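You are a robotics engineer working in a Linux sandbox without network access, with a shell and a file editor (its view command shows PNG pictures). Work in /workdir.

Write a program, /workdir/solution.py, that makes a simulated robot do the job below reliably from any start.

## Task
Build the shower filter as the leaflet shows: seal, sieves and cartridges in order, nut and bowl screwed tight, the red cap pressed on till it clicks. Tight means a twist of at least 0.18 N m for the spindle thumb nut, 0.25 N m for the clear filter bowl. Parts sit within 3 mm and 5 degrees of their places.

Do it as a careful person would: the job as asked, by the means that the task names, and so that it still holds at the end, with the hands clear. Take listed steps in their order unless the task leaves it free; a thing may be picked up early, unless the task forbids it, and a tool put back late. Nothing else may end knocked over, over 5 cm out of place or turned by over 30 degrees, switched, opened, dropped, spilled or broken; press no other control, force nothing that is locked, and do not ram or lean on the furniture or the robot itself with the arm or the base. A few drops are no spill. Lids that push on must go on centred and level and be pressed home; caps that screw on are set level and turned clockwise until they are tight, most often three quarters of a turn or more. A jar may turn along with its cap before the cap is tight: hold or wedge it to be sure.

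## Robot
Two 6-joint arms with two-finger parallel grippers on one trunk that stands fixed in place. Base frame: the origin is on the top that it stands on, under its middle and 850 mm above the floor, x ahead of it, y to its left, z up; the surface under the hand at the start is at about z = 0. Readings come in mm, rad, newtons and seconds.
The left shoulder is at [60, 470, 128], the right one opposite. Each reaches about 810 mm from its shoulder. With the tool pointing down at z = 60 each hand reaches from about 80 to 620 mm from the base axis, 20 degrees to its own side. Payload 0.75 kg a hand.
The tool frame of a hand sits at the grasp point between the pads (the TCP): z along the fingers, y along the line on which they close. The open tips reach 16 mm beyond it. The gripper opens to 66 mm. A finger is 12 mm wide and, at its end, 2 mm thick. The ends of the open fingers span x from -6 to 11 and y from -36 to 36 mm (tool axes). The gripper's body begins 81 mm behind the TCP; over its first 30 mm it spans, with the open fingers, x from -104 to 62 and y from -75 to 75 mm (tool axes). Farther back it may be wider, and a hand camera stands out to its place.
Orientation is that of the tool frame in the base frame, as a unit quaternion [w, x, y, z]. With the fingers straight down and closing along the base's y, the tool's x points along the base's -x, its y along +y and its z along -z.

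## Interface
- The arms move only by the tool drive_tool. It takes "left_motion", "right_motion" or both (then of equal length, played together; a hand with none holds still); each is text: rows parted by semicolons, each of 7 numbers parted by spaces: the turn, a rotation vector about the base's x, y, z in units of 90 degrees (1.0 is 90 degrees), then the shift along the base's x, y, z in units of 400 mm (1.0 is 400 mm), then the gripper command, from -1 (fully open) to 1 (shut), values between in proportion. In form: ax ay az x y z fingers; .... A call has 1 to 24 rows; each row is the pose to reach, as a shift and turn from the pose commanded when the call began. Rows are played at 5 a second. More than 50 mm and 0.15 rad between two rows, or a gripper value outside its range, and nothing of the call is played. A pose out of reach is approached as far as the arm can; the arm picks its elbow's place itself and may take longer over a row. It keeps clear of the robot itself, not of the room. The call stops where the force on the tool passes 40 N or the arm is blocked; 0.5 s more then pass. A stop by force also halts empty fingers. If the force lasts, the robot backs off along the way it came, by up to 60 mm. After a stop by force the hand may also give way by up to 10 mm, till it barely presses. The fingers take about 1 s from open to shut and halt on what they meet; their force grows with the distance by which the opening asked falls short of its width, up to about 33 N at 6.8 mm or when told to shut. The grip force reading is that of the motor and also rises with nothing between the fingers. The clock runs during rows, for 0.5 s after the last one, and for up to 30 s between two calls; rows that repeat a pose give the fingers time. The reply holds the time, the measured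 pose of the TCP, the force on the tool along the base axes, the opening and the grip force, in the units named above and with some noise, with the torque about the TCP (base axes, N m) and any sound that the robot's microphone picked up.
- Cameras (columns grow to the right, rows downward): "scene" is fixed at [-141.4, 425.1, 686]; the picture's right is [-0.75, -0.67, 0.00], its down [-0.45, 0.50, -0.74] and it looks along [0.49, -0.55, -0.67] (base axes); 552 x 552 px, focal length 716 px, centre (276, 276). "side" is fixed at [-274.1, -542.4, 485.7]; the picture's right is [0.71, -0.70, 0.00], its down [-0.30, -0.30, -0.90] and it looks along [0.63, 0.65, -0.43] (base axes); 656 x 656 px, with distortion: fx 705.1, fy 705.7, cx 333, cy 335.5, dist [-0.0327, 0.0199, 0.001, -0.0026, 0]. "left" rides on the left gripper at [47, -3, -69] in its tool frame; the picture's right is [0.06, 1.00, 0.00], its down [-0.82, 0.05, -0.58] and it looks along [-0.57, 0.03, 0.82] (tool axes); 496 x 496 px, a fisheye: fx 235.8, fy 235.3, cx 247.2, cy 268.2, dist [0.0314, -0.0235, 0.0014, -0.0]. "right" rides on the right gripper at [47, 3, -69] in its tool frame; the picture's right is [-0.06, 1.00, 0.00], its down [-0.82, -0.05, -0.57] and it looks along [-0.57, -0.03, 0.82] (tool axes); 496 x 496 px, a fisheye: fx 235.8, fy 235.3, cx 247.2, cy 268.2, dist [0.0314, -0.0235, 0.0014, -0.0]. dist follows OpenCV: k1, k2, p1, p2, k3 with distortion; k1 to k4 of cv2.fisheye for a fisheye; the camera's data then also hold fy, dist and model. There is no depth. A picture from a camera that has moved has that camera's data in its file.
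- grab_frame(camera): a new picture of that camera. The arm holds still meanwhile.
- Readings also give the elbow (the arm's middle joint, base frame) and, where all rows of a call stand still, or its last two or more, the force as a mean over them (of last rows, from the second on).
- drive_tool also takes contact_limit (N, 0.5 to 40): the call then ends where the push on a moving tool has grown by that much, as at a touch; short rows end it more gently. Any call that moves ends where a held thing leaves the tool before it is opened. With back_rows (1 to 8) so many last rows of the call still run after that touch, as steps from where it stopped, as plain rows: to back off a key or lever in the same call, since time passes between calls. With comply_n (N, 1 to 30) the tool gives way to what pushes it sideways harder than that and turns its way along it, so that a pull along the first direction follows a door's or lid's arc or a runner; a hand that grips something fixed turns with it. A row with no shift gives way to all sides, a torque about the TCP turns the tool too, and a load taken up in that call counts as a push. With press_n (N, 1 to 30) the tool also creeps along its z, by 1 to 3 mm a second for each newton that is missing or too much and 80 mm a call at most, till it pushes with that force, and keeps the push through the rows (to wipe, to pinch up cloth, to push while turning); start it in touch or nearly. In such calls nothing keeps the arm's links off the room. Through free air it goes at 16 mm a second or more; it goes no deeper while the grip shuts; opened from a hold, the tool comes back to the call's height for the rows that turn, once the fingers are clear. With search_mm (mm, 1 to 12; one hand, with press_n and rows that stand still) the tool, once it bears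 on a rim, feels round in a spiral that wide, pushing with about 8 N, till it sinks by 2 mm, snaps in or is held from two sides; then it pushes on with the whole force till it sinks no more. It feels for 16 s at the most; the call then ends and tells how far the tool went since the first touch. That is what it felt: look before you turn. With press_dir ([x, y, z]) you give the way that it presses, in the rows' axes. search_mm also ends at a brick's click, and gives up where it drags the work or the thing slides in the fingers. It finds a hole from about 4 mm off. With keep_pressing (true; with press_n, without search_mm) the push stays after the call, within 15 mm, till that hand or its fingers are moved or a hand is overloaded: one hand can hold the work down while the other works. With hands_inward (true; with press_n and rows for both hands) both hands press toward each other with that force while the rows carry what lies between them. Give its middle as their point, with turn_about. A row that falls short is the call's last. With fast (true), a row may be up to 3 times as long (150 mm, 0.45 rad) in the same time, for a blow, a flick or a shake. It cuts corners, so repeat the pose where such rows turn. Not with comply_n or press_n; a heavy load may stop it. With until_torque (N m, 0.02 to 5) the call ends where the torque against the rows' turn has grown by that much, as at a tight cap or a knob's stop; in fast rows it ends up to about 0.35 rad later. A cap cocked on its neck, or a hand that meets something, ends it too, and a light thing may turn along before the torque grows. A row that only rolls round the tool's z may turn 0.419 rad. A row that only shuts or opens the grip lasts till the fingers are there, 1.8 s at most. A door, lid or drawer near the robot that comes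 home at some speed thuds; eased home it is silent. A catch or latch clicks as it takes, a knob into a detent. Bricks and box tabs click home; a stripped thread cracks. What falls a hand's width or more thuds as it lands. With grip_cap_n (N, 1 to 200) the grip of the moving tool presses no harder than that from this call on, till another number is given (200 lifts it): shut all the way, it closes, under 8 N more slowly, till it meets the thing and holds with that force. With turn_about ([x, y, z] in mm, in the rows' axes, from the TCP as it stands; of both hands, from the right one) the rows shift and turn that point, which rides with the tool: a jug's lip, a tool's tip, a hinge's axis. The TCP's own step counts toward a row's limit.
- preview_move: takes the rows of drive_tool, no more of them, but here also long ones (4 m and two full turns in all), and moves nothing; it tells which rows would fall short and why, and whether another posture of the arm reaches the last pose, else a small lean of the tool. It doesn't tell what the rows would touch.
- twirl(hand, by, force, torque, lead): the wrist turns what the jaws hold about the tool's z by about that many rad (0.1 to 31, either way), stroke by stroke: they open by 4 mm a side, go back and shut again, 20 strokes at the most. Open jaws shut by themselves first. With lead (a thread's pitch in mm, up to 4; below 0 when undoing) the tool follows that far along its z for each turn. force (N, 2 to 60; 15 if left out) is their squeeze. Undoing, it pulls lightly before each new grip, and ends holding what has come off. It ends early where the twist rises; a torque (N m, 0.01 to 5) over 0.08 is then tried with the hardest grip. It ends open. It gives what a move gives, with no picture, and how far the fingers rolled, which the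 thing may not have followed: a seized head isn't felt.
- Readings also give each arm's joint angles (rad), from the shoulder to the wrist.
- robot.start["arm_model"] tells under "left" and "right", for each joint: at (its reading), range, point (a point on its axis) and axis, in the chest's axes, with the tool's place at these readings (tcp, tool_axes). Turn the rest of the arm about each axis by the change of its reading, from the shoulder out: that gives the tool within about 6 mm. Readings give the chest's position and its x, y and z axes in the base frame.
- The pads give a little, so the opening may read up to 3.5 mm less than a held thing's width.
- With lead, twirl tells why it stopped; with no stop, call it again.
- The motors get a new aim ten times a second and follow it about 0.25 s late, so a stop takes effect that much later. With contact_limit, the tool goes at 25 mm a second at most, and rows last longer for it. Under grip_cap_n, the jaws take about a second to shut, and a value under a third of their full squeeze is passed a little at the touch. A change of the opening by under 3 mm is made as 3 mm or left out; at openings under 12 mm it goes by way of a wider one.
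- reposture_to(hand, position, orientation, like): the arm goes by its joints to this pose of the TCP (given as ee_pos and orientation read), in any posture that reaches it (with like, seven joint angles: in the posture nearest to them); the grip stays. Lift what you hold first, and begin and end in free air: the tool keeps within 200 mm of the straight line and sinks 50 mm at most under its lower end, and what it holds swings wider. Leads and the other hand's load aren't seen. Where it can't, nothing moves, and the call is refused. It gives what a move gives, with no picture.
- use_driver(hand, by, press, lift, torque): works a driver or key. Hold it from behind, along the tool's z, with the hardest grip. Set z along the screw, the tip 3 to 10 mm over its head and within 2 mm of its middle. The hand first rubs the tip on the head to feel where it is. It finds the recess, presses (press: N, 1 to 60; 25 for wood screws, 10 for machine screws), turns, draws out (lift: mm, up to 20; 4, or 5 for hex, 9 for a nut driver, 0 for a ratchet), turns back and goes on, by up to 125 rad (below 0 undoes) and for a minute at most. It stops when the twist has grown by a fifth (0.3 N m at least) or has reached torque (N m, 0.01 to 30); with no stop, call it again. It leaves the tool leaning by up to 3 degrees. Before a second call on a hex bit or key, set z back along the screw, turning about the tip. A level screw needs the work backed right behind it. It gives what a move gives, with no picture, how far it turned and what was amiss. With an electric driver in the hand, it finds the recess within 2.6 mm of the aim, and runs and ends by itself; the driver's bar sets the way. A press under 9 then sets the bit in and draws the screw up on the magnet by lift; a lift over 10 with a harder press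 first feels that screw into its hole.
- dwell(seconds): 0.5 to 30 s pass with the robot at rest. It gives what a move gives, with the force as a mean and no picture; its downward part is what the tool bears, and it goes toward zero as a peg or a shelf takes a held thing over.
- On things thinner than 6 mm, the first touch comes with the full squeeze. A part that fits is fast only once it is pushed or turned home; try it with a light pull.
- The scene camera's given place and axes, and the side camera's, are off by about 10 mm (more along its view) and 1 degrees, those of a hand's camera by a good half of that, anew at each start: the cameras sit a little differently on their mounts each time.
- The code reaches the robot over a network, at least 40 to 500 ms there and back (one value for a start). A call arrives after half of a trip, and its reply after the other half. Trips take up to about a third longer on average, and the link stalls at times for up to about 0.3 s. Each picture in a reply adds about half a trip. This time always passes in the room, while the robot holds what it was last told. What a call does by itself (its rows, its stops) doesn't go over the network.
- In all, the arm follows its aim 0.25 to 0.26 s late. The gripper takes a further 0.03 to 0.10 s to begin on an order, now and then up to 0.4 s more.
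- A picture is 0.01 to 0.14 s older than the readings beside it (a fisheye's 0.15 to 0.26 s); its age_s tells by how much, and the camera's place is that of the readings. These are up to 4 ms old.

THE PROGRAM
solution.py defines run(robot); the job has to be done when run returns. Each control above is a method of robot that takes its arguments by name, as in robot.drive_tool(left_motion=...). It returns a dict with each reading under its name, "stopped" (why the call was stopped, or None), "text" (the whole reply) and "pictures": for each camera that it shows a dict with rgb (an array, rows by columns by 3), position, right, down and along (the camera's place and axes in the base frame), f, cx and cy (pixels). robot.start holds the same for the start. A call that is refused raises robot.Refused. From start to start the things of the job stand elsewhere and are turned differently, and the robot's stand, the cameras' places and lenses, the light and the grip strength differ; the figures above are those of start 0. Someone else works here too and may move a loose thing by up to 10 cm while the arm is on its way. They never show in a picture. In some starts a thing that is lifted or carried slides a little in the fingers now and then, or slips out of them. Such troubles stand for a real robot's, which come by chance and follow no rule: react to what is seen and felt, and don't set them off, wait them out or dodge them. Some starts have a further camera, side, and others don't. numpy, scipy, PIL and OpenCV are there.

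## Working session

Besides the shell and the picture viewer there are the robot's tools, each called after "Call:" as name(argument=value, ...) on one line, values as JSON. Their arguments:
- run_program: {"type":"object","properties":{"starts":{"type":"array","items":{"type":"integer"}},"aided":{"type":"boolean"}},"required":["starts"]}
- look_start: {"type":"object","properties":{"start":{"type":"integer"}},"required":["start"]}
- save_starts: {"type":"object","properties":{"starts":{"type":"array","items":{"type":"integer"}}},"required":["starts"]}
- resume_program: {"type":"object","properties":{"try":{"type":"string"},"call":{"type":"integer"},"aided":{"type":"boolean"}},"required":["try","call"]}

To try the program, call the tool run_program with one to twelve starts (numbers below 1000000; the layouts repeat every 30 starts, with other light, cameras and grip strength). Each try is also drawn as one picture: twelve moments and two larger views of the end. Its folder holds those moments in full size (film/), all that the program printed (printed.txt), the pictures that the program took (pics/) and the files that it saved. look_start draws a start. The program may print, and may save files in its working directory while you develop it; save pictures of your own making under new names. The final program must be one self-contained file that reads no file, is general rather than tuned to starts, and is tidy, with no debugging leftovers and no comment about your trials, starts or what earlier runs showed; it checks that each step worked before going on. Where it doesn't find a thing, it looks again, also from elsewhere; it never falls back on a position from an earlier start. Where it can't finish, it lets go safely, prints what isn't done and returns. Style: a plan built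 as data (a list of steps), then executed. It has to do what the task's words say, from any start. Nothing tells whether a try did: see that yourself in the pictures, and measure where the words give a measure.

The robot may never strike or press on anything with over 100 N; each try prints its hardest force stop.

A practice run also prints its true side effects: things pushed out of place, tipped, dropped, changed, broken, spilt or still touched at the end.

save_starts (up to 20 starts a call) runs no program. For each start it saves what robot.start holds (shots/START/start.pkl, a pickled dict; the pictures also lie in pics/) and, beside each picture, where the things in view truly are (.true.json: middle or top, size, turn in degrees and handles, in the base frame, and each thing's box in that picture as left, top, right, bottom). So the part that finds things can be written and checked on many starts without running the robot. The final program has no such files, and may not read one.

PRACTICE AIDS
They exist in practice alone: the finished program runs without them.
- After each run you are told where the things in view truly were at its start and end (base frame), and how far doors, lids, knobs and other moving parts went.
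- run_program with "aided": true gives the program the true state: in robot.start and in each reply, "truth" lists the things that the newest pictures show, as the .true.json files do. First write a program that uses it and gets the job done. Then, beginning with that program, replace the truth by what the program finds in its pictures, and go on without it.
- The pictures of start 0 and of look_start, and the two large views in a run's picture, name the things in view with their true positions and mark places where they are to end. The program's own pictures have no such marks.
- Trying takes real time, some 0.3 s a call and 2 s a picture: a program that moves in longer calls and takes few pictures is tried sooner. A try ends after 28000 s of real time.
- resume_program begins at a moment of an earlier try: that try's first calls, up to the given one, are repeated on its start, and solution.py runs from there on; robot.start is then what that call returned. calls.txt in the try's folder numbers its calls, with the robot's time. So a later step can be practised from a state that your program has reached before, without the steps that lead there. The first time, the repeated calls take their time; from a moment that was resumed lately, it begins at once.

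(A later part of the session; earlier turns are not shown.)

```bash
cd /workdir && cp keep/final_v2.py solution.py && cat src/g_job.py
```

```text
# ---------------------------------------------------------------- the job

@dataclass
class Thread:
    """A way to screw a part down: the TCP's height, the strokes, and the twists (N m) that are enough and ample."""

    height: float
    opening: float
    light_grip: float
    stroke: float
    strokes: int
    enough: float
    ample: float


@dataclass
class Step:
    """What to do with which part and how, the check, and the height of the part's foot after it."""

    text: str
    action: object
    check: object
    part: Part = None
    height: float = 0.0
    way: object = None


class Job(Cell):
    """The steps of building the filter, and their checks."""

    ATTEMPTS = 6

    def __init__(self, robot):
        super().__init__(robot)
        self.tight = set()

    def carry_out(self, step):
        """Do a step until its check holds; returns whether it did."""
        for attempt in range(self.ATTEMPTS):
            say('STEP', step.text, attempt)  # dbg
            try:
                if attempt:
                    self.recover()
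                    if step.check(self, step):
                        return True
                step.action(self, step)
                if step.check(self, step):
                    return True
                raise Mishap("the check shows that it has not worked")
            except (Mishap, self.robot.Refused) as trouble:
                print(f"{step.text}: {trouble}")
                say('MISHAP', trouble)  # dbg
        return False

    def stand_clear(self):
        """Leave nothing in the hands, and take them away from the work."""
        for attempt in range(3):
            try:
                if attempt or self.hold or min(arm.opening for arm in self.arms) < 60:
                    self.recover()
                for arm in self.arms:
                    self.park(arm)
                return
            except (Mishap, self.robot.Refused) as trouble:
                print(f"stand clear: {trouble}")

    def survey(self, _):
        self.calibrate()

    def knows_head(self, _):
        return self.scene.ports is not None

    def choose_swing(self, hold, z):
        """How far round the head a hand has to go, to have room for taking its part down to this height."""
        arm, scene, points, swings = hold.arm, self.scene, hand_points(hold.grip.opening), []
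        for swing in np.arange(-0.9, 0.91, 0.15):
            p, R = hold.pose(at_height(scene.head, z), attitude(self.facing(arm) + swing, hold.grip.lean))
            room = scene.clearance(p + points @ R.T, HEAD, hold.part)
            swings.append((min(room, 20) - 8 * abs(swing), swing, p, R))
        for _, swing, p, R in sorted(swings, key=lambda item: -item[0]):
            if arm.easy_path((p + UP * (scene.tallest + 14 - z), R), (p, R)):
                return swing
        raise Mishap(f"the {arm.name} hand cannot reach the head")

    def carry_over(self, hold, z):
        """Carry a part that is bound for this height over the head, with the other hand watching."""
        arm, scene = hold.arm, self.scene
        for _ in range(3):
            swing = self.choose_swing(hold, z)
            say('  swing', swing)  # dbg
            self.watch(self.other(arm), 110 if hold.grip.lean else 145, 0.6 * swing)
            R = attitude(self.facing(arm) + swing, hold.grip.lean)
            p, R = hold.pose(at_height(scene.head, scene.tallest + 14), R)
            self.travel(arm, p, R, hang=max(p[2] - scene.tallest - 14, 20))
            views = self.look_both(arm)
            hold.measure(views)
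            if self.follow_head(views, hold.cover()):
                return R
        raise Mishap("the head does not show clearly")

    def line_up(self, hold, R, z, tolerance, bias=0.0):
        """Bring a held part's foot to this height on the head's axis; returns the tool pose for that."""
        arm = hold.arm
        for _ in range(4):
            arm.settle(*hold.pose(at_height(self.scene.head, z) + bias, R))
            views = self.look_both(arm)
            hold.measure(views)
            if not self.track_head(views, hold.cover()):
                raise Mishap("the head is no longer where it stood")
            miss = hold.place() - at_height(self.scene.head, z) - bias
            say('  off', miss, 'tilt', arm.pose()[1] @ hold.axis * 57.3)  # dbg
            if norm(miss[:2]) < tolerance and norm(arm.pose()[1] @ hold.axis - UP) < 0.04:
                break
        p, R = arm.pose()
        return p - miss, R

    def enter(self, hold, R, top, depths):
        """Line a part up over a pin whose top is this high, and ease it on to these depths.

        Returns the tool pose that would have the part's foot at height zero.
        """
        arm = hold.arm
        for attempt in range(10):
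            bias = flat(2.4 * attempt) * (0, 0, 1, 1, 1, 1.8, 1.8, 1.8, 1.8, 1.8)[attempt]
            p, Rn = self.line_up(hold, R, top + 4, 0.8, bias)
            for depth in depths:
                arm.go((p - UP * (4 + depth), Rn), step=2, free=False)
                short = arm.pose()[0][2] - (p[2] - 4 - depth)
                state(arm, 'depth %g' % depth, p - UP * (4 + depth))  # dbg
                if arm.push() > 5.5 and short > 1:
                    break
            else:
                return p - UP * (top + 4), Rn
            arm.go((p + UP * 4, Rn), step=3, free=False)
        raise Mishap(f"the {hold.part.name} does not go on")

    def lower(self, hold, p, R, z):
        """Take a part down around the spindle to this height, from the pose for height zero.

        A load bends the wrist forward, so a part that is held back a little frees itself where it rubs.
        """
        arm, start = hold.arm, hold.place()[2]
        back = -1.4 * at_height(R[:, 2], 0)
        asides = [back] + [back * 1.5 + flat(2.4 * k) * 0.3 * k for k in range(6)]
        for height in np.linspace(start, z, int((start - z) / 18) + 2)[1:]:
            arm.go((p + asides[0] + UP * height, R), step=4, free=False)
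            state(arm, 'z %.0f' % height, p + UP * height)  # dbg
            while arm.push() > 5.5 and hold.place()[2] > height + 3.5:
                asides.pop(0)
                if not asides:
                    raise Mishap(f"the {hold.part.name} does not go down")
                arm.go((p + asides[0] + UP * (hold.place()[2] + 6), R), step=3, free=False)
                arm.go((p + asides[0] + UP * height, R), step=3, free=False)
                state(arm, 'again z %.0f' % height, p + UP * height)  # dbg

    def put_on_pin(self, step):
        """Thread a part onto the spindle or the bowl's nipple, and leave it at its height."""
        top = SPINDLE_TOP if BOWL not in self.scene.fitted else self.scene.tallest
        hold = self.pick(step.part, step.way)
        self.right.heard = self.left.heard = ""
        p, R = self.enter(hold, self.carry_over(hold, step.height), top, (1, 4, 7))
        if step.height < top - 12:
            self.lower(hold, p, R, step.height + 7)
            self.lower(hold, p, R, step.height + 1.5)
        self.let_go(hold.arm, step.way.opening)

    def put_on_boss(self, step):
        """Take a wide part down over the spindle, and let it go centred on the head's threaded boss."""
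        hold = self.pick(step.part, step.way)
        R = self.carry_over(hold, BOSS_TOP)
        p, Rn = self.line_up(hold, R, SPINDLE_TOP + 7, 2.0)
        self.lower(hold, p - UP * (SPINDLE_TOP + 7), Rn, BOSS_TOP + 16)
        p, R = self.line_up(hold, R, BOSS_TOP + 7, 0.8)
        for drop in (4, 7):
            hold.arm.go((p - UP * drop, R), step=2, free=False)
            state(hold.arm, 'drop %g' % drop, p - UP * drop)  # dbg
        self.let_go(hold.arm, step.way.opening)

    def lay_seal(self, step):
        """Put the seal on the boss. One that is not on the table may have fallen onto the boss and hang there."""
        try:
            self.put_on_boss(step)
        except Missing:
            for arm, side in product(self.arms, (1, -1)):
                self.stroke_down(arm, side)
                if self.sits(step):
                    break

    def stroke_down(self, arm, side):
        """With the shut fingertips, to the left or right of the spindle: push a ring off the boss's edge, then down."""
        head, out = self.scene.head, flat(self.facing(arm) + side * np.pi / 2)
        R = attitude(self.facing(arm) - side * 0.6, BY_WALL.lean)
        first, *rest = [(at_height(head, BOSS_TOP + z) + out * r - R @ TIP, R) for r, z in RING_STROKE]
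        arm.set_fingers(0, 200)
        self.travel(arm, first[0] + UP * 12 + out * 4, R)
        arm.settle(*first)
        for pose in rest:
            arm.go(pose, step=2, free=False)
            state(arm, 'stroke', pose[0])  # dbg

    def sits(self, step):
        """Whether the part shows on the head at its height, at a first look or from farther round."""
        scene = self.scene
        if not any(self.shows_seated(step.part, step.height, swing) for swing in (0.0, 0.25)):
            return False
        scene.fitted[step.part] = step.height
        scene.places.pop(step.part, None)
        return True

    def shows_seated(self, part, height, swing):
        """Whether both cameras show a part on the head: centred, level and at this height."""
        scene, known = self.scene, self.scene.fitted
        scene.fitted = {**known, part: height}
        try:
            views = self.inspect(swing)
        finally:
            scene.fitted = known
        seat = at_height(scene.head, height)
        shape = part.shape + scene.assembly(but=part).cover().raised(-height)
        foot, axis, share = match(views, shape, seat, UP, lattice((1.6, 1.6, 9), 0.8), [1, 1, 3, 0.03, 0.03, 0.03])
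        colour = max(part.looks_right(view, foot) for view in views)
        say('  sits', part.name, foot - seat, axis * 57.3, round(share, 2), round(colour, 2))  # dbg
        truth(self.robot, 'head', part.name.split()[-1] if 'cartr' not in part.name else part.name[:5])  # dbg
        placed = norm((foot - seat)[:2]) < 2.5 and abs(foot[2] - height - 0.8) < 2.8 and norm(axis - UP) < 0.08
        return placed and share + 0.15 * colour > 0.6

    def hold_head(self):
        """Clamp the head by a port with the left hand, so that it cannot turn along."""
        arm, scene = self.left, self.scene
        scene.find_ports(self.inspect())
        R, out = attitude(scene.ports, 0.9), -flat(scene.ports)
        p = scene.head + UP * 25 + out * 49
        arm.spread(40)
        arm.relax()
        arm.duck(p + UP * 45 + out * 20, attitude(scene.ports, 1.05))
        arm.settle(p + UP * 12, R, 0.7)
        arm.go((p, R), step=3, free=False)
        arm.set_fingers(0, 200)
        state(arm, 'holding, ports %.0f' % np.degrees(scene.ports), p)  # dbg
        if not 18 < arm.opening < 28:
            raise Mishap("the left hand has not got the head's port")

    def screw_tight(self, step):
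        """Run a part down its thread with a light grip, then tighten it with a firm one."""
        arm, scene, thread = self.right, self.scene, step.way
        self.hold_head()
        R = attitude(scene.ports + np.pi, 0, -thread.stroke / 2)
        arm.spread(thread.opening)
        self.travel(arm, at_height(scene.head, scene.tallest + 35), R)
        if not self.track_head([arm.look()]):
            raise Mishap("the head is no longer where it stood")
        p, idle = at_height(scene.head, thread.height), [0.05]
        arm.go((p + UP * 25, R), (p + UP * 10, R), step=8)
        for _ in range(thread.strokes):
            if norm((arm.pose()[0] - p) * vec(1, 1, 0.7)) > 1.4:
                arm.settle(p, R)
            start = arm.q[5]
            arm.set_fingers(0, thread.light_grip)
            if abs(arm.opening - 2 * step.part.radius + 3) > 4:
                raise Mishap(f"the fingers have not got the {step.part.name}")
            if arm.roll(thread.stroke, until_torque=0.11):
                idle.append(np.clip(arm.twist(), 0.02, 0.12))
            elif (twist := self.wrench(arm, thread, np.median(idle))) > thread.enough:
                print(f"The {step.part.name} is tight at {twist:.2f} N m.")
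                self.tight.add(step.part)
                break
            state(arm, 'rolled %.2f' % (arm.q[5] - start), p)  # dbg
            arm.set_fingers(thread.opening)
            arm.roll(start - arm.q[5])
        self.let_go(arm, thread.opening)
        self.let_go(self.left, 44)

    def wrench(self, arm, thread, idle):
        """Turn on by small steps with a firm grip; returns the most twist beyond the wrist's idle friction.

        It ends at an ample twist, or where the fingers slip and the twist is enough.
        """
        arm.set_fingers(0, 200)
        opening, twists, means = arm.opening, [0.0] * 3, []
        for _ in range(45):
            arm.roll(0.02)
            twists.append(arm.twist() - idle)
            means.append(np.mean(twists[-4:]))
            slipping = max(means) > max(thread.enough, *means[-5:])
            if means[-1] > thread.ample or slipping or abs(arm.opening - opening) > 2.5:
                break
        say('  twists', round(idle, 3), round(max(means), 3), opening, arm.opening, arm.reply['right_grip_force'], np.round(twists[3:], 2).tolist(), arm.heard)  # dbg
        return max(means)

    def is_tight(self, step):
        return step.part in self.tight and self.sits(step)

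    def press_home(self, _):
        """Press on the cap with the shut fingertips, harder and harder, until it clicks."""
        arm, scene = self.right, self.scene
        if self.heard_click():
            return
        self.watch(self.left, 145)
        R = attitude(arm.radial(scene.head))
        p = at_height(scene.head, scene.tallest) - R @ vec(4, 0, 16.3)
        self.travel(arm, p + UP * 25, R)
        if not self.track_head(self.look_both(arm)):
            raise Mishap("the head is no longer where it stood")
        p = at_height(scene.head, scene.tallest) - R @ vec(4, 0, 16.3)
        arm.set_fingers(0, 200)
        arm.settle(p + UP * 5, R)
        for depth in range(0, 40, 2):
            arm.go((p - UP * depth, R), step=2, free=False)
            state(arm, 'press %d' % depth, p)  # dbg
            if self.heard_click() or arm.push() > 36:
                break
        arm.go((p + UP * 5, R), (p + UP * 30, R), step=5, free=False)

    def heard_click(self):
        return any(sound in arm.heard for arm in self.arms for sound in ("snap", "click"))

    def has_clicked(self, step):
        return self.heard_click() and self.sits(step)


BY_WALL = Grip(lean=0.8, opening=16, force=8, offset=(2, 25, -1), widths=(1.5, 8))
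BY_RIM = Grip(lean=0.6, opening=48, force=12, offset=(1, 0, -1.5), widths=(29, 38))
BY_KNURL = Grip(lean=0.6, opening=40, force=12, offset=(1, 0, -3), widths=(21, 29))
BY_BODY = Grip(lean=0.0, opening=66, force=15, offset=(8.7, 0, -85), widths=(46, 55))
BY_SKIRT = Grip(lean=0.6, opening=34, force=15, offset=(1, 0, -6), widths=(13, 20))
RING_STROKE = ((13, 10), (13, 0.5), (19, 0.5), (18, 22), (27, 22), (27, -7), (28, 22))
NUT_THREAD = Thread(height=148, opening=42, light_grip=12, stroke=2.4, strokes=24, enough=0.22, ample=0.27)
BOWL_THREAD = Thread(height=143, opening=66, light_grip=7, stroke=1.6, strokes=18, enough=0.31, ample=0.36)

PLAN = [
    Step("survey the table", Job.survey, Job.knows_head),
    Step("lay the seal on the head", Job.lay_seal, Job.sits, SEAL, 30, BY_WALL),
    Step("stack the lower sieve", Job.put_on_pin, Job.sits, LOWER_SIEVE, 44, BY_RIM),
    Step("stack the white cartridge", Job.put_on_pin, Job.sits, WHITE, 52, BY_RIM),
    Step("stack the black cartridge", Job.put_on_pin, Job.sits, BLACK, 74, BY_RIM),
    Step("stack the orange cartridge", Job.put_on_pin, Job.sits, ORANGE, 96, BY_RIM),
    Step("stack the upper sieve", Job.put_on_pin, Job.sits, UPPER_SIEVE, 118, BY_RIM),
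    Step("set the nut on the spindle", Job.put_on_pin, Job.sits, NUT, 133.5, BY_KNURL),
    Step("screw the nut tight", Job.screw_tight, Job.is_tight, NUT, 126, NUT_THREAD),
    Step("set the bowl on the head", Job.put_on_boss, Job.sits, BOWL, 42.5, BY_BODY),
    Step("screw the bowl tight", Job.screw_tight, Job.is_tight, BOWL, 35, BOWL_THREAD),
    Step("set the red cap on the bowl", Job.put_on_pin, Job.sits, CAP, 157, BY_SKIRT),
    Step("press the red cap till it clicks", Job.press_home, Job.has_clicked, CAP, 156),
]


def run(robot):
    robot = Rec(robot)  # dbg
    job, undone = Job(robot), list(PLAN)
    while undone and job.carry_out(undone[0]):
        undone.pop(0)
        checkpoint(job, robot, 'cal' if len(undone) == len(PLAN) - 1 else 's%d' % (len(PLAN) - len(undone)))  # dbg
    job.stand_clear()
    print("Not done: " + "; ".join(step.text for step in undone) if undone else "The filter is built.")
    robot.dump()  # dbg
```

```bash
cd /workdir && cat src/c_arm.py src/f_cell.py
```

```text
# ---------------------------------------------------------------- arms

class Arm:
    """One arm: its calibration, and moves that make up for the joints' friction.

    Poses handed in and out are true poses of the tool, not the motors' readings.
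    """

    EASING = (1, 1, 0.85, 0.7, 0.55, 0.4, 0.3, 0.2, 0.13, 0.07, 0.03, 0)

    def __init__(self, robot, name):
        self.robot, self.name = robot, name
        self.chain, self.real = Chain(robot.start, name), RealChain(robot.start, name)
        self.side = 1 if name == "left" else -1
        self.band = vec(2.5, 17, 5, 3, 3, 1.5) / 1000
        self.sag = vec(0, 19, 3, 0, 3, 0) / 1000
        self.fingers, self.heard, self.way_back = -1.0, "", []
        self.read(robot.start)
        self.aim = self.q - self.sag
        picture = robot.start["pictures"][name]
        self.eye = (picture["position"] - self.chain.tcp) @ self.chain.tool
        self.eye_axes = self.given_axes = self.chain.tool.T @ camera_axes(picture)

    def read(self, reply):
        self.reply = reply
        self.heard += f" {reply['heard']}" if reply.get("heard") else ""
        self.opening = reply[self.name + "_gripper_width"]
        q = np.array(reply[self.name + "_joint angles"])[Chain.USED]
        J = self.chain.jacobian(q)[:3]
        miss = reply[self.name + "_ee_pos"] - self.chain.pose(q)[0]
        self.q = q + J.T @ np.linalg.solve(J @ J.T + 4000 * np.eye(3), miss)

    def pose(self):
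        return self.real.pose(self.q)

    def view(self, picture):
        R = camera_axes(picture) @ self.given_axes.T
        q = self.chain.solve(np.array(self.reply[self.name + "_ee_pos"]), R, self.q)
        return View(picture, self, self.q if q is None else q)

    def look(self):
        self.read(self.robot.dwell(seconds=0.5))
        return self.view(self.robot.grab_frame(camera=self.name)["pictures"][self.name])

    def path(self, poses, step=25.0, start=None):
        """Joint readings along straight lines through these poses, or None if out of reach."""
        q = self.q if start is None else start
        p0, R0 = self.real.pose(q)
        path = []
        for p, R in poses:
            rotvec = turn_between(R0, R)
            count = int(max(1, np.ceil(max(norm(p - p0) / step, norm(rotvec) / 0.09))))
            for share in np.arange(1, count + 1) / count:
                q = self.real.solve(p0 + (p - p0) * share, turn(rotvec * share) @ R0, q)
                if q is None:
                    return None
                path.append(q)
            p0, R0 = p, R
        return path

    def easy_path(self, *poses):
        """The path through these poses if it keeps the wrist well bent, else None."""
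        path = self.path(poses)
        return path if path and min(q[4] for q in path) > 0.22 else None

    def keeps_clear(self, path):
        """Whether the arm can follow a path without meeting the robot itself."""
        poses = [self.chain.pose(path[k] - self.sag) for k in np.linspace(0, len(path) - 1, 12).astype(int)]
        return "fall short" not in self.robot.preview_move(**self.rows(self.chain.pose(self.aim), poses))["text"]

    def rows(self, start, poses):
        """A move from the start through these poses, as the robot takes it."""
        rows = [[*turn_between(start[1], R) / (np.pi / 2), *(p - start[0]) / 400, self.fingers] for p, R in poses]
        return {self.name + "_motion": "; ".join(" ".join(f"{value:.6f}" for value in row) for row in rows)}

    def play(self, aims, **options):
        """Send the motors through these joint aims."""
        poses = [self.chain.pose(self.aim)]
        for aim in aims:
            (p0, R0), (p, R) = poses[-1], self.chain.pose(aim)
            rotvec = turn_between(R0, R)
            count = int(max(1, np.ceil(max(norm(p - p0) / 45, norm(rotvec) / 0.14))))
            poses += [(p0 + (p - p0) * s, turn(rotvec * s) @ R0) for s in np.arange(1, count + 1) / count]
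        for first in range(0, len(poses) - 1, 22):
            self.read(self.robot.drive_tool(**self.rows(poses[first], poses[first + 1:first + 23]), **options))
            if self.reply["stopped"] or "out of reach" in self.reply["text"]:
                self.aim = self.q.copy()
                raise Mishap(self.reply["stopped"] or f"the {self.name} hand fell short")
        self.aim = aims[-1].copy()

    def jump(self, q):
        """Go by the joints to these readings. After that the motors' aim is known exactly."""
        aim = q - self.sag
        p, R = self.chain.pose(aim)
        x, y, z, w = Rotation.from_matrix(R).as_quat()
        self.read(self.robot.reposture_to(hand=self.name, position=p.tolist(), orientation=[w, x, y, z],
                                          like=np.insert(aim, 2, 0).tolist()))
        self.aim = aim

    def duck(self, p, R):
        """Go to a low pose by the joints, bending the wrist either way, and note the way back."""
        postures = [self.real.solve(p, R, np.r_[self.q[:3], swivel, bend, -swivel])
                    for swivel, bend in ((0, -0.3), (1.4, 0.5), (-1.4, 0.5))]
        postures = [q for q in postures if q is not None]
        if not postures:
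            raise Mishap(f"the {self.name} hand cannot reach {np.round(p)}")
        way_back = [min(postures, key=lambda q: abs(q[3]) - 0.3 * np.sign(q[4])), self.q]
        self.jump(way_back[0])
        self.way_back = way_back

    def rise(self):
        """Draw the hand out upward."""
        if self.way_back:
            self.follow(np.linspace(self.q, self.way_back[0], 8)[1:])
            self.jump(self.way_back[1])
            self.way_back = []
        else:
            p, R = self.pose()
            self.go((p + UP * 5, R), (p + UP * 45, R), step=8)

    def follow(self, path, free=True, **options):
        """Take the joints along a path, each aim set ahead by that joint's friction.

        A move through free air also teaches how the joints sag and rub.
        """
        rubbing, last, run, aims = np.zeros(6), self.q, np.zeros(6), []
        for q in path:
            way = np.where(np.abs(q - last) > 2e-4, np.sign(q - last), rubbing)
            run = np.where(way == rubbing, run, 0) + np.abs(q - last)
            rubbing, last = way, q
            aims.append(q - self.sag + rubbing * self.band)
        self.play(aims, **options)
        if free:
            if self.push() > 7 and self.pose()[0][2] > self.real.pose(last)[0][2] + 3:
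                raise Mishap(f"the {self.name} hand has met something")
            miss = np.clip(self.q - last, -0.015, 0.015) * (run > 0.01)
            self.sag += 0.3 * miss
            self.band = np.maximum(self.band - 0.1 * miss * rubbing, 0.001)

    def go(self, *poses, step=25.0, **options):
        path = self.path(poses, step)
        if path is None:
            raise Mishap(f"the {self.name} hand cannot reach {np.round(poses[-1][0])}")
        self.follow(path + path[-1:] * (step > 10), **options)

    def settle(self, p, R, tolerance=0.5):
        """Come to a pose precisely, from above and with every joint sliding as it arrives."""
        goal, above = self.real.solve(p, R, self.q), self.real.solve(p + UP * 8, R, self.q)
        if goal is None or above is None:
            raise Mishap(f"the {self.name} hand cannot reach {np.round(p)}")
        back = np.sign(above - goal) * np.maximum(np.abs(above - goal), 0.011)
        for attempt in range(10):
            self.follow([goal + back * share for share in self.EASING])
            miss = self.pose()[0] - p
            if norm(miss * vec(1, 1, 0.4)) < tolerance * (1 + attempt / 10):
                break

    def roll(self, by, **options):
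        """Roll the wrist alone, clockwise from behind; returns False if a rising twist ends it."""
        aim = self.aim
        try:
            self.play([np.r_[aim[:5], aim[5] + by]], **options)
        except Mishap as trouble:
            if "torque" not in str(trouble):
                raise
            self.aim = np.r_[aim[:5], self.q[5]]
            return False
        return True

    def relax(self):
        """Aim the motors at where the joints are, so that they do not creep on."""
        self.play([self.q - self.sag])

    def spread(self, opening):
        """Have the fingers go to this opening during the next move."""
        self.fingers = float(np.clip(1 - opening / 33, -1, 1))

    def set_fingers(self, opening, force=None):
        self.relax()
        self.spread(opening)
        self.play([self.aim] * 3, **({} if force is None else {"grip_cap_n": force}))

    def push(self):
        """The force with which the hand presses down."""
        return self.reply[self.name + "_contact_force"][2]

    def twist(self):
        """The torque with which the hand turns clockwise, seen from above."""
        return self.reply[self.name + "_moment"][2]

    def radial(self, place):
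        """The heading from the arm's foot to a place."""
        return np.arctan2(*(place - self.chain.points[0])[1::-1])


def camera_axes(picture):
    return Rotation.from_matrix(np.array([picture[k] for k in ("right", "down", "along")]).T).as_matrix()


# ---------------------------------------------------------------- both arms at the table

TIP = vec(8.7, 0, 16)


@dataclass
class Grip:
    """A way to take a part. Its foot lies at offset (ahead, left, up) from the fingertips' corner."""

    lean: float
    opening: float
    force: float
    offset: tuple
    widths: tuple

    def foot(self):
        return TIP + vec(*self.offset) @ attitude(0.0, self.lean)

    def hover(self, part):
        """How far over their place the fingers are still clear of the part."""
        return max(22, part.height + self.offset[2] + 3)


class Hold:
    """A part in a hand, with its foot and its axis in tool axes."""

    def __init__(self, arm, part, grip, origin):
        self.arm, self.part, self.grip, self.origin = arm, part, grip, origin
        p, self.attitude = arm.pose()
        self.foot, self.axis = (origin - p) @ self.attitude, UP @ self.attitude
        self.foot[1] = grip.foot()[1]

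    def pose(self, place, R):
        """The tool pose, close to R, that has the part upright with its foot at a place."""
        R = turn(np.cross(R @ self.axis, UP)) @ R
        return place - R @ self.foot, R

    def place(self):
        p, R = self.arm.pose()
        return p + R @ self.foot

    def cover(self):
        return self.part.shape.cover().raised(self.place()[2])

    def measure(self, views):
        """See how the part sits in the fingers; the first picture is the holding hand's own."""
        tcp, R = views[0].tcp, views[0].tool
        for reach in (4, 14):
            foot, axis, share = match(views, self.part.close_up or self.part.shape, tcp + R @ self.foot, R @ self.axis,
                                      lattice((reach, 1, reach), 0.6, R), [3, 3, 3, 0.08, 0.08, 0.08], 5)
            if share > 0.6:
                break
        say('   in hand', (foot - tcp) @ R, 'change', (foot - tcp) @ R - self.foot, (axis @ R - self.axis) * 57.3, round(share, 2), self.arm.opening)  # dbg
        if share < 0.35 or not self.grip.widths[0] < self.arm.opening < self.grip.widths[1]:
            raise Mishap(f"the {self.part.name} does not sit in the fingers as it should")
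        self.foot, self.axis = (foot - tcp) @ R, axis @ R


class Cell:
    """Both arms at the table: calibrating, looking, travelling and picking up."""

    CALIBRATION = ((10, 70, 230, 0.6, 0, 0), (0, 110, 200, 0, 0.6, 0), (-30, 0, 190, -0.3, 0.3, 0.7),
                   (20, -20, 200, 0.5, 0.1, -0.6), (-20, 20, 190, 0, 0, 0))
    LOOKOUTS = ((260, 190), (220, 40), (330, 80), (140, 200), (330, 300), (180, 330))

    def __init__(self, robot):
        self.robot, self.scene, self.hold = robot, Scene(), None
        self.left, self.right = self.arms = [Arm(robot, hand) for hand in HANDS]
        self.first_views = [arm.view(robot.start["pictures"][arm.name]) for arm in self.arms]
        for view in self.first_views:
            find_mount(view)

    def other(self, arm):
        return self.right if arm is self.left else self.left

    def calibrate(self):
        """Find how the arms and their cameras really stand, and where everything lies."""
        for arm in self.arms:
            arm.jump(arm.q)
        self.park(self.right)
        views, trays = list(self.first_views), []
        for arm, view in zip(self.arms, self.first_views):
            trays.append(self.seek_tray(arm, view))
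            for ahead, inward, z, swing, lean, roll in self.CALIBRATION:
                p = at_height(trays[-1], z) + vec(ahead, -arm.side * inward, 0)
                self.travel(arm, p, attitude(arm.radial(p) + swing * arm.side, lean, roll))
                views.append(arm.look())
            self.park(arm)
        survey = Survey(self.arms, trays)
        survey.add(views, (30, 20, 12, 6, 3, 2))
        say('trays', survey.trays, [survey.agreement(view) for view in views])  # dbg
        if np.median([survey.agreement(view) for view in views]) < 50:
            raise Mishap("the trays do not show well enough to calibrate the arms")
        self.scene = Scene(survey.trays)
        for view in (views[1], views[0], views[-5], views[2], views[-1], views[6]):
            self.scene.review(view)
        self.locate(HEAD)
        for arm in self.arms:
            self.watch(arm)
            survey.add([arm.look()])
        self.scene.find_ports(self.inspect())
        say('places', {p.name: f for p, f in self.scene.places.items()})  # dbg

    def seek_tray(self, arm, view):
        tray = find_tray(view, arm.side)
        for x, y in self.LOOKOUTS:
            if tray is None:
                self.look_from(arm, vec(x, y * arm.side, 0))
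                tray = find_tray(arm.look(), arm.side)
        if tray is None:
            raise Mishap(f"no tray shows on the {arm.name}")
        return tray

    def travel(self, arm, p, R, hang=25.0):
        """Go to a pose over the top of everything; the hand's load hangs so far below its TCP."""
        safe = self.scene.tallest + 14 + hang
        p0, R0 = arm.pose()
        poses = [(at_height(p0, safe), R0)] * int(p0[2] < safe - 6) + [(at_height(p, safe), R)] * int(p[2] < safe - 6)
        arm.go(*poses, (p, R))

    def park(self, arm):
        arm.spread(66)
        self.travel(arm, vec(200, 330 * arm.side, 260), attitude(-0.8 * arm.side))

    def make_room(self, arm, place):
        """Park the other hand if it is in this one's way at a place."""
        if norm((self.other(arm).pose()[0] - place)[:2]) < 180:
            self.park(self.other(arm))

    def look_from(self, arm, place):
        arm.spread(66)
        self.make_room(arm, place)
        self.travel(arm, at_height(place, 210), attitude(arm.radial(place), 0.3))

    def facing(self, arm):
        """A hand's heading at the head: the two hands see it from about square to each other."""
        return arm.radial(self.scene.head) - (0.4 if arm is self.right else 0.0)

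    def watch(self, arm, away=110, swing=0.0):
        """Post an empty hand where its camera sees the head from the side."""
        heading = self.facing(arm) + swing + (0.15 if arm is self.left else 0.0)
        p = at_height(self.scene.head, self.scene.tallest + 38) - flat(heading) * away
        if norm(arm.pose()[0] - p) > 20 or arm.opening < 60:
            arm.spread(66)
            self.travel(arm, p, attitude(heading, 0.6))

    def look_both(self, arm):
        """Pictures from this hand and from the other one, which has this hand in its way."""
        own, other = arm.look(), self.other(arm).look()
        other.facing = own
        return [own, other]

    def inspect(self, swing=0.0):
        """Look at the head with both empty hands; returns the pictures."""
        for _ in range(3):
            for arm in self.arms:
                self.watch(arm, swing=swing)
            views = [arm.look() for arm in self.arms]
            if self.follow_head(views):
                return views
        raise Mishap("the head does not show clearly")

    def locate(self, part, afresh=False, ruled_out=()):
        """Where a part stands; if that is not known, look for it all over the table."""
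        if part in self.scene.places and not afresh:
            return self.scene.places[part]
        side = np.sign(self.scene.places.get(part, -np.ones(3))[1])
        for arm in sorted(self.arms, key=lambda arm: arm.side != side):
            if self.hold and self.hold.arm is arm:
                continue
            for x, y in self.LOOKOUTS:
                self.look_from(arm, vec(x, y * arm.side, 0))
                if self.scene.find(arm.look(), part, ruled_out):
                    return self.scene.places[part]
        raise Missing(f"the {part.name} is nowhere to be seen")

    def track_head(self, views, cover=Shape()):
        """Measure the head's place in these pictures, where cover may hide some of it."""
        scene, shape = self.scene, self.scene.assembly() + cover
        spread = STANDING * vec(1, 1, 3, 1, 1, 1)
        foot, _, share = match(views, shape, scene.head, UP, lattice((12, 12, 0), 0.8), spread)
        say('   head', foot, 'moved', foot - scene.head, round(share, 2))  # dbg
        if BOWL in scene.fitted and share > 0.38:
            nipple = NIPPLE_SHAPE.raised(scene.fitted[BOWL]) + shape.cover()
            foot = match(views, nipple, foot, UP, lattice((2.4, 2.4, 0), 0.4), [1, 1, 1, 1e-4, 1e-4, 1e-4])[0]
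            say('   nipple', foot)  # dbg
        if share > 0.38:
            scene.places[HEAD] = at_height(foot, 0)
        return share > 0.38

    def follow_head(self, views, cover=Shape()):
        """Find the head wherever it stands now; returns whether that is about where it stood."""
        before = self.scene.head  # dbg
        if self.track_head(views, cover):
            return True
        if not any(self.scene.find(view, HEAD) for view in views):
            self.locate(HEAD, afresh=True)
        say('   head went', self.scene.head - before)  # dbg
        return False

    def choose_grasp(self, part, grip, foot):
        """The hand and the tool pose that take a part with the most room around them."""
        points, grasps = hand_points(grip.opening), []
        for arm in self.arms:
            natural = arm.radial(foot) - (0.5 if arm is self.right and grip.lean else 0.0)
            for swing in np.arange(-1.8, 1.81, 0.3):
                R = attitude(natural + swing, grip.lean)
                p = foot - R @ grip.foot()
                room = self.scene.clearance(p + points @ R.T, part)
                grasps.append((min(room, 8) - 2 * abs(swing) - 4 * (arm.side * (foot[1] + 60) < 0), arm, p, R))
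        for _, arm, p, R in sorted(grasps, key=lambda grasp: -grasp[0]):
            path = arm.easy_path((at_height(p, max(p[2] + 60, 190)), R), (p - flat(arm.radial(p)) * 12, R))
            if path:
                self.make_room(arm, foot)
                if arm.keeps_clear(path):
                    return arm, p, R
        raise Mishap(f"the {part.name} is out of reach")

    def approach(self, part, grip):
        """Bring a hand to just over a part, following it if it has been moved."""
        scene, lost, ruled_out = self.scene, False, []
        for _ in range(6):
            foot = self.locate(part, lost, ruled_out)
            arm, p, R = self.choose_grasp(part, grip, foot)
            arm.spread(66)
            self.travel(arm, at_height(p + R[:, 0] * part.height * 0.6, max(p[2] + 90, scene.tallest + 38)), R)
            above = arm.look()
            scene.review(above, but=part)
            lost = not scene.find(above, part, ruled_out)
            if lost:
                ruled_out.append(foot)
            if lost or norm((scene.places[part] - foot)[:2]) > 12:
                continue
            chosen, p, R = self.choose_grasp(part, grip, scene.places[part])
            if chosen is not arm:
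                continue
            arm.go((at_height(p, arm.pose()[0][2]), R), (p + UP * (grip.hover(part) + 23), R))
            near = arm.look()
            sureness, foot = scene.confirm([near, above], part, scene.places[part])
            say('  close up', part.name, foot, foot - scene.places[part], round(sureness, 2))  # dbg
            if sureness > SURE - 0.1 and fit([near], part.shape, foot, UP, STANDING)[2] > 0.3:
                scene.places[part] = foot
                return arm, foot - R @ grip.foot(), R
        raise Mishap(f"the {part.name} does not show clearly")

    def pick(self, part, grip):
        """Take a part, lift it and see that it is in the hand."""
        arm, p, R = self.approach(part, grip)
        arm.spread(grip.opening)
        arm.settle(p + UP * grip.hover(part), R, 0.7)
        arm.go((p + UP * 8, R), step=4)
        arm.go((p, R), step=2, free=False)
        state(arm, 'down', p)  # dbg
        arm.set_fingers(0, grip.force)
        state(arm, 'shut', p)  # dbg
        self.hold = Hold(arm, part, grip, self.scene.places[part])
        arm.go((p + UP * 15, R), step=5)
        arm.go((p + UP * 45, R))
        self.hold.measure([arm.look()])
        return self.hold

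    def put_back(self, hold):
        """Stand a held part where it was taken."""
        arm = hold.arm
        p, R = hold.pose(hold.origin + UP, hold.attitude)
        self.make_room(arm, p)
        self.travel(arm, p + UP * 25, R, hang=p[2] + 20)
        for height in range(20, -1, -4):
            arm.go((p + UP * height, R), step=2, free=False)
            if arm.push() > 6 and arm.pose()[0][2] > p[2] + height + 2:
                break
        self.let_go(arm, hold.grip.opening)

    def let_go(self, arm, opening):
        """Open the fingers and draw the hand out upward."""
        if arm.way_back:
            self.watch(self.other(arm))
        arm.set_fingers(opening)
        if self.hold and self.hold.arm is arm:
            self.hold = None
        arm.rise()

    def recover(self):
        """After a mishap: put back what is still held, and free both hands."""
        for arm in reversed(self.arms):
            if self.hold and self.hold.arm is arm and arm.opening > self.hold.grip.widths[0]:
                p, R = arm.pose()
                arm.go((p + UP * 12, R), step=4, free=False)
            else:
                self.let_go(arm, min(arm.opening + 16, 66))
            arm.jump(arm.q)
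        if self.hold:
            self.put_back(self.hold)
```

Call:
run_program(starts=[127])

```text
start 127: the program ran to its end; ended at 1508 s after 869 calls; force stops 0; side effects: none; picture: runs/055_start127/film.png
truly, at the start (base frame, mm): filter head middle [185.0, -82.0, 71.0], turned -78.0 degrees; seal ring middle [165.0, -305.0, 14.0], turned -90.0 degrees; sieve disc middle [237.0, 190.0, 8.0], turned -90.0 degrees; sieve disc middle [237.0, 130.0, 8.0], turned -90.0 degrees; white floss cartridge middle [165.0, 99.0, 15.0], turned -90.0 degrees; black carbon cartridge middle [165.0, 221.0, 15.0], turned -90.0 degrees; orange bead cartridge middle [165.0, 160.0, 15.0], turned -90.0 degrees; spindle thumb nut middle [160.0, -215.0, 11.0], turned -90.0 degrees; clear filter bowl middle [232.0, -220.0, 69.0], turned -90.0 degrees; red vent cap middle [240.0, -305.0, 12.0], turned -90.0 degrees; shower filter leaflet middle [450.0, -50.0, 133.0], turned -90.0 degrees; cartridge tray middle [200.0, 160.0, 6.0], turned -90.0 degrees; filter parts tray middle [200.0, -260.0, 6.0], turned -90.0 degrees
truly, at the end (base frame, mm): filter head middle [183.0, -80.0, 71.0], turned -81.0 degrees; seal ring middle [183.0, -80.0, 33.0], turned -26.0 degrees; sieve disc middle [183.0, -80.0, 122.0], turned -107.0 degrees; sieve disc middle [182.0, -80.0, 48.0], turned -103.0 degrees; white floss cartridge middle [183.0, -80.0, 63.0], turned -49.0 degrees; black carbon cartridge middle [183.0, -80.0, 85.0], turned -67.0 degrees; orange bead cartridge middle [183.0, -80.0, 107.0], turned -67.0 degrees; spindle thumb nut middle [183.0, -80.0, 133.0], turned -77.0 degrees; clear filter bowl middle [183.0, -80.0, 100.0], turned 19.0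 degrees; red vent cap middle [183.0, -80.0, 164.0], turned -54.0 degrees; filter parts tray middle [200.0, -260.0, 6.0], turned -90.0 degrees; cartridge tray middle [202.0, 161.0, 6.0], turned -90.0 degrees; shower filter leaflet middle [450.0, -50.0, 133.0], turned -90.0 degrees
The thumb nut is tight at 0.29 N m.
The bowl is tight at 0.42 N m.
The filter is built.
```

```bash
cd /workdir && cmp solution.py keep/final_v2.py && cat dev/e44.py && cat dev/e45.py && sed -n 1,80p dev/dbg.py
```

```text
def run(robot):
    robot = Rec(robot)
    job = restore('/workdir/runs/049_start122/ck_cal.pkl', robot)
    for a in job.arms: a.read(robot.start); a.aim = a.q - a.sag; a.spread(a.opening)
    job.recover()
    say(job.carry_out(PLAN[1]))
    robot.dump()

def run(robot):
    robot = Rec(robot)
    job = resume(robot, '04[19]_start*', 'cal')
    k = int(open('/workdir/dev/count').read()); open('/workdir/dev/count', 'w').write(str(k + 1))
    d, u = [(4, 0.5), (7, 2.6), (10, 4.4), (14, 1.5), (5, 5.5), (8, 3.5), (12, 0), (3, 2)][k % 8]
    step = PLAN[1]
    hold = job.pick(step.part, step.way)
    R = job.carry_over(hold, BOSS_TOP)
    job.line_up(hold, R, SPINDLE_TOP + 7, 2.0, flat(u) * d)
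    hold.arm.set_fingers(16); job.hold = None; hold.arm.rise()
    say('DROPPED', d, u, job.sits(step))
    for rnd in range(2):
        for arm, side in product(job.arms, (1, -1)):
            if SEAL in job.scene.fitted: break
            job.stroke_down(arm, side); say('STROKED', arm.name, side, job.sits(step))
    robot.dump()
import pickle, builtins
class Rec:
    "records all calls for offline replay"
    def __init__(s, robot): s._r = robot; s.start = robot.start; s.Refused = robot.Refused; s.log = [('start', {}, s._strip(robot.start))]; s.notes = []
    def _strip(s, o): return {k: (v if k != 'pictures' else {c: {a: b for a, b in p.items() if a != 'rgb'} for c, p in v.items()}) for k, v in o.items()}
    def __getattr__(s, name):
        f = getattr(s._r, name)
        def g(**kw):
            o = f(**kw); s.log.append((name, kw, s._strip(o)))
            if o.get('heard'): say('HEARD', len(s.log) - 1, o['heard'])
            if o.get('stopped'): say('STOPPED', len(s.log) - 1, o['stopped'][:150])
            return o
        return g
    def dump(s): pickle.dump(s.log, open('log.pkl', 'wb'))
_out = None
def say(*a):
    global _out
    if _out is None: _out = open('out.txt', 'w')
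    builtins.print(*a, file=_out, flush=True)
np.set_printoptions(precision=1, suppress=True, linewidth=200)

class _P(pickle.Pickler):
    def persistent_id(s, o):
        if isinstance(o, Rec): return 'robot'
        if isinstance(o, np.ndarray) and o.size > 200000: return 'big'
    def reducer_override(s, o):
        if isinstance(o, type) and globals().get(o.__name__) is o: return (eval, (o.__name__,))
        return NotImplemented
def checkpoint(obj, robot, name):
    with open('ck_%s.pkl' % name, 'wb') as f: _P(f).dump(obj)
    say('CHECKPOINT', name, len(robot.log) - 1); robot.dump()
def restore(path, robot):
    class U(pickle.Unpickler):
        def persistent_load(s, pid): return robot if pid == 'robot' else None
        def find_class(s, m, n):
            if n == 'eval': return lambda k: globals()[k]
            return super().find_class(m, n)
    j = U(open(path, 'rb')).load(); by = {p.name: p for p in (*PARTS, HEAD)}
    j.scene.places = {by[p.name]: f for p, f in j.scene.places.items()}; j.scene.fitted = {by[p.name]: z for p, z in j.scene.fitted.items()}; j.tight = {by[p.name] for p in j.tight}
    if j.hold: j.hold.part = by[j.hold.part.name]
    return j

def state(a, tag, p=None):
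    say(' ', len(a.robot.log) - 1, a.name[0], tag, a.pose()[0] - (0 if p is None else p), 'F', np.array(a.reply[a.name + '_contact_force']), 'M', np.array(a.reply[a.name + '_moment']) * 100, 'w', a.opening, a.reply[a.name + '_grip_force'], a.reply['stopped'] or '', a.reply.get('heard') or '')
def truth(robot, *names):
    for n, kw, o in robot.log[::-1]:
        if o.get('pictures'):
            for t in o.get('truth', []):
                if any(k in t['name'] for k in names): say('   truth', t['name'], t['centre'], t['foot_top_z'], 'yaw', t['yaw'], 'tilt', t['tilt'], {k: v for k, v in t.items() if k not in ('name', 'centre', 'size', 'foot_top_z', 'yaw', 'tilt', 'box', 'boxes')} or '')
            break

def resume(robot, pattern, name):
    "restore the checkpoint whose readings match robot.start"
    import glob
    for d in sorted(glob.glob('/workdir/runs/' + pattern)):
        try:
            n = int([l for l in open(d + '/out.txt') if l.startswith('CHECKPOINT ' + name + ' ')][0].split()[2])
            log = pickle.load(open(d + '/log.pkl', 'rb'))
        except Exception: continue
        while 'right_ee_pos' not in log[n][2]: n -= 1
        if np.allclose(log[n][2]['right_ee_pos'], robot.start['right_ee_pos'], atol=0.3) and np.allclose(log[n][2]['left_ee_pos'], robot.start['left_ee_pos'], atol=0.3):
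            say('resumed', d); job = restore(d + '/ck_%s.pkl' % name, robot)
            for a in job.arms: a.read(robot.start)
            return job
    raise SystemExit('no checkpoint')
KEYS = {'white cartridge': 'white', 'black cartridge': 'black', 'orange cartridge': 'orange', 'thumb nut': 'nut', 'red cap': 'cap', 'bowl': 'bowl', 'seal ring': 'seal', 'lower sieve': 'sieve', 'upper sieve': 'sieve'}
def true_of(robot, part):
    for n, kw, o in robot.log[::-1]:
        if o.get('pictures'):
            return next((t for t in o.get('truth', []) if KEYS[part.name] in t['name']), None)
```

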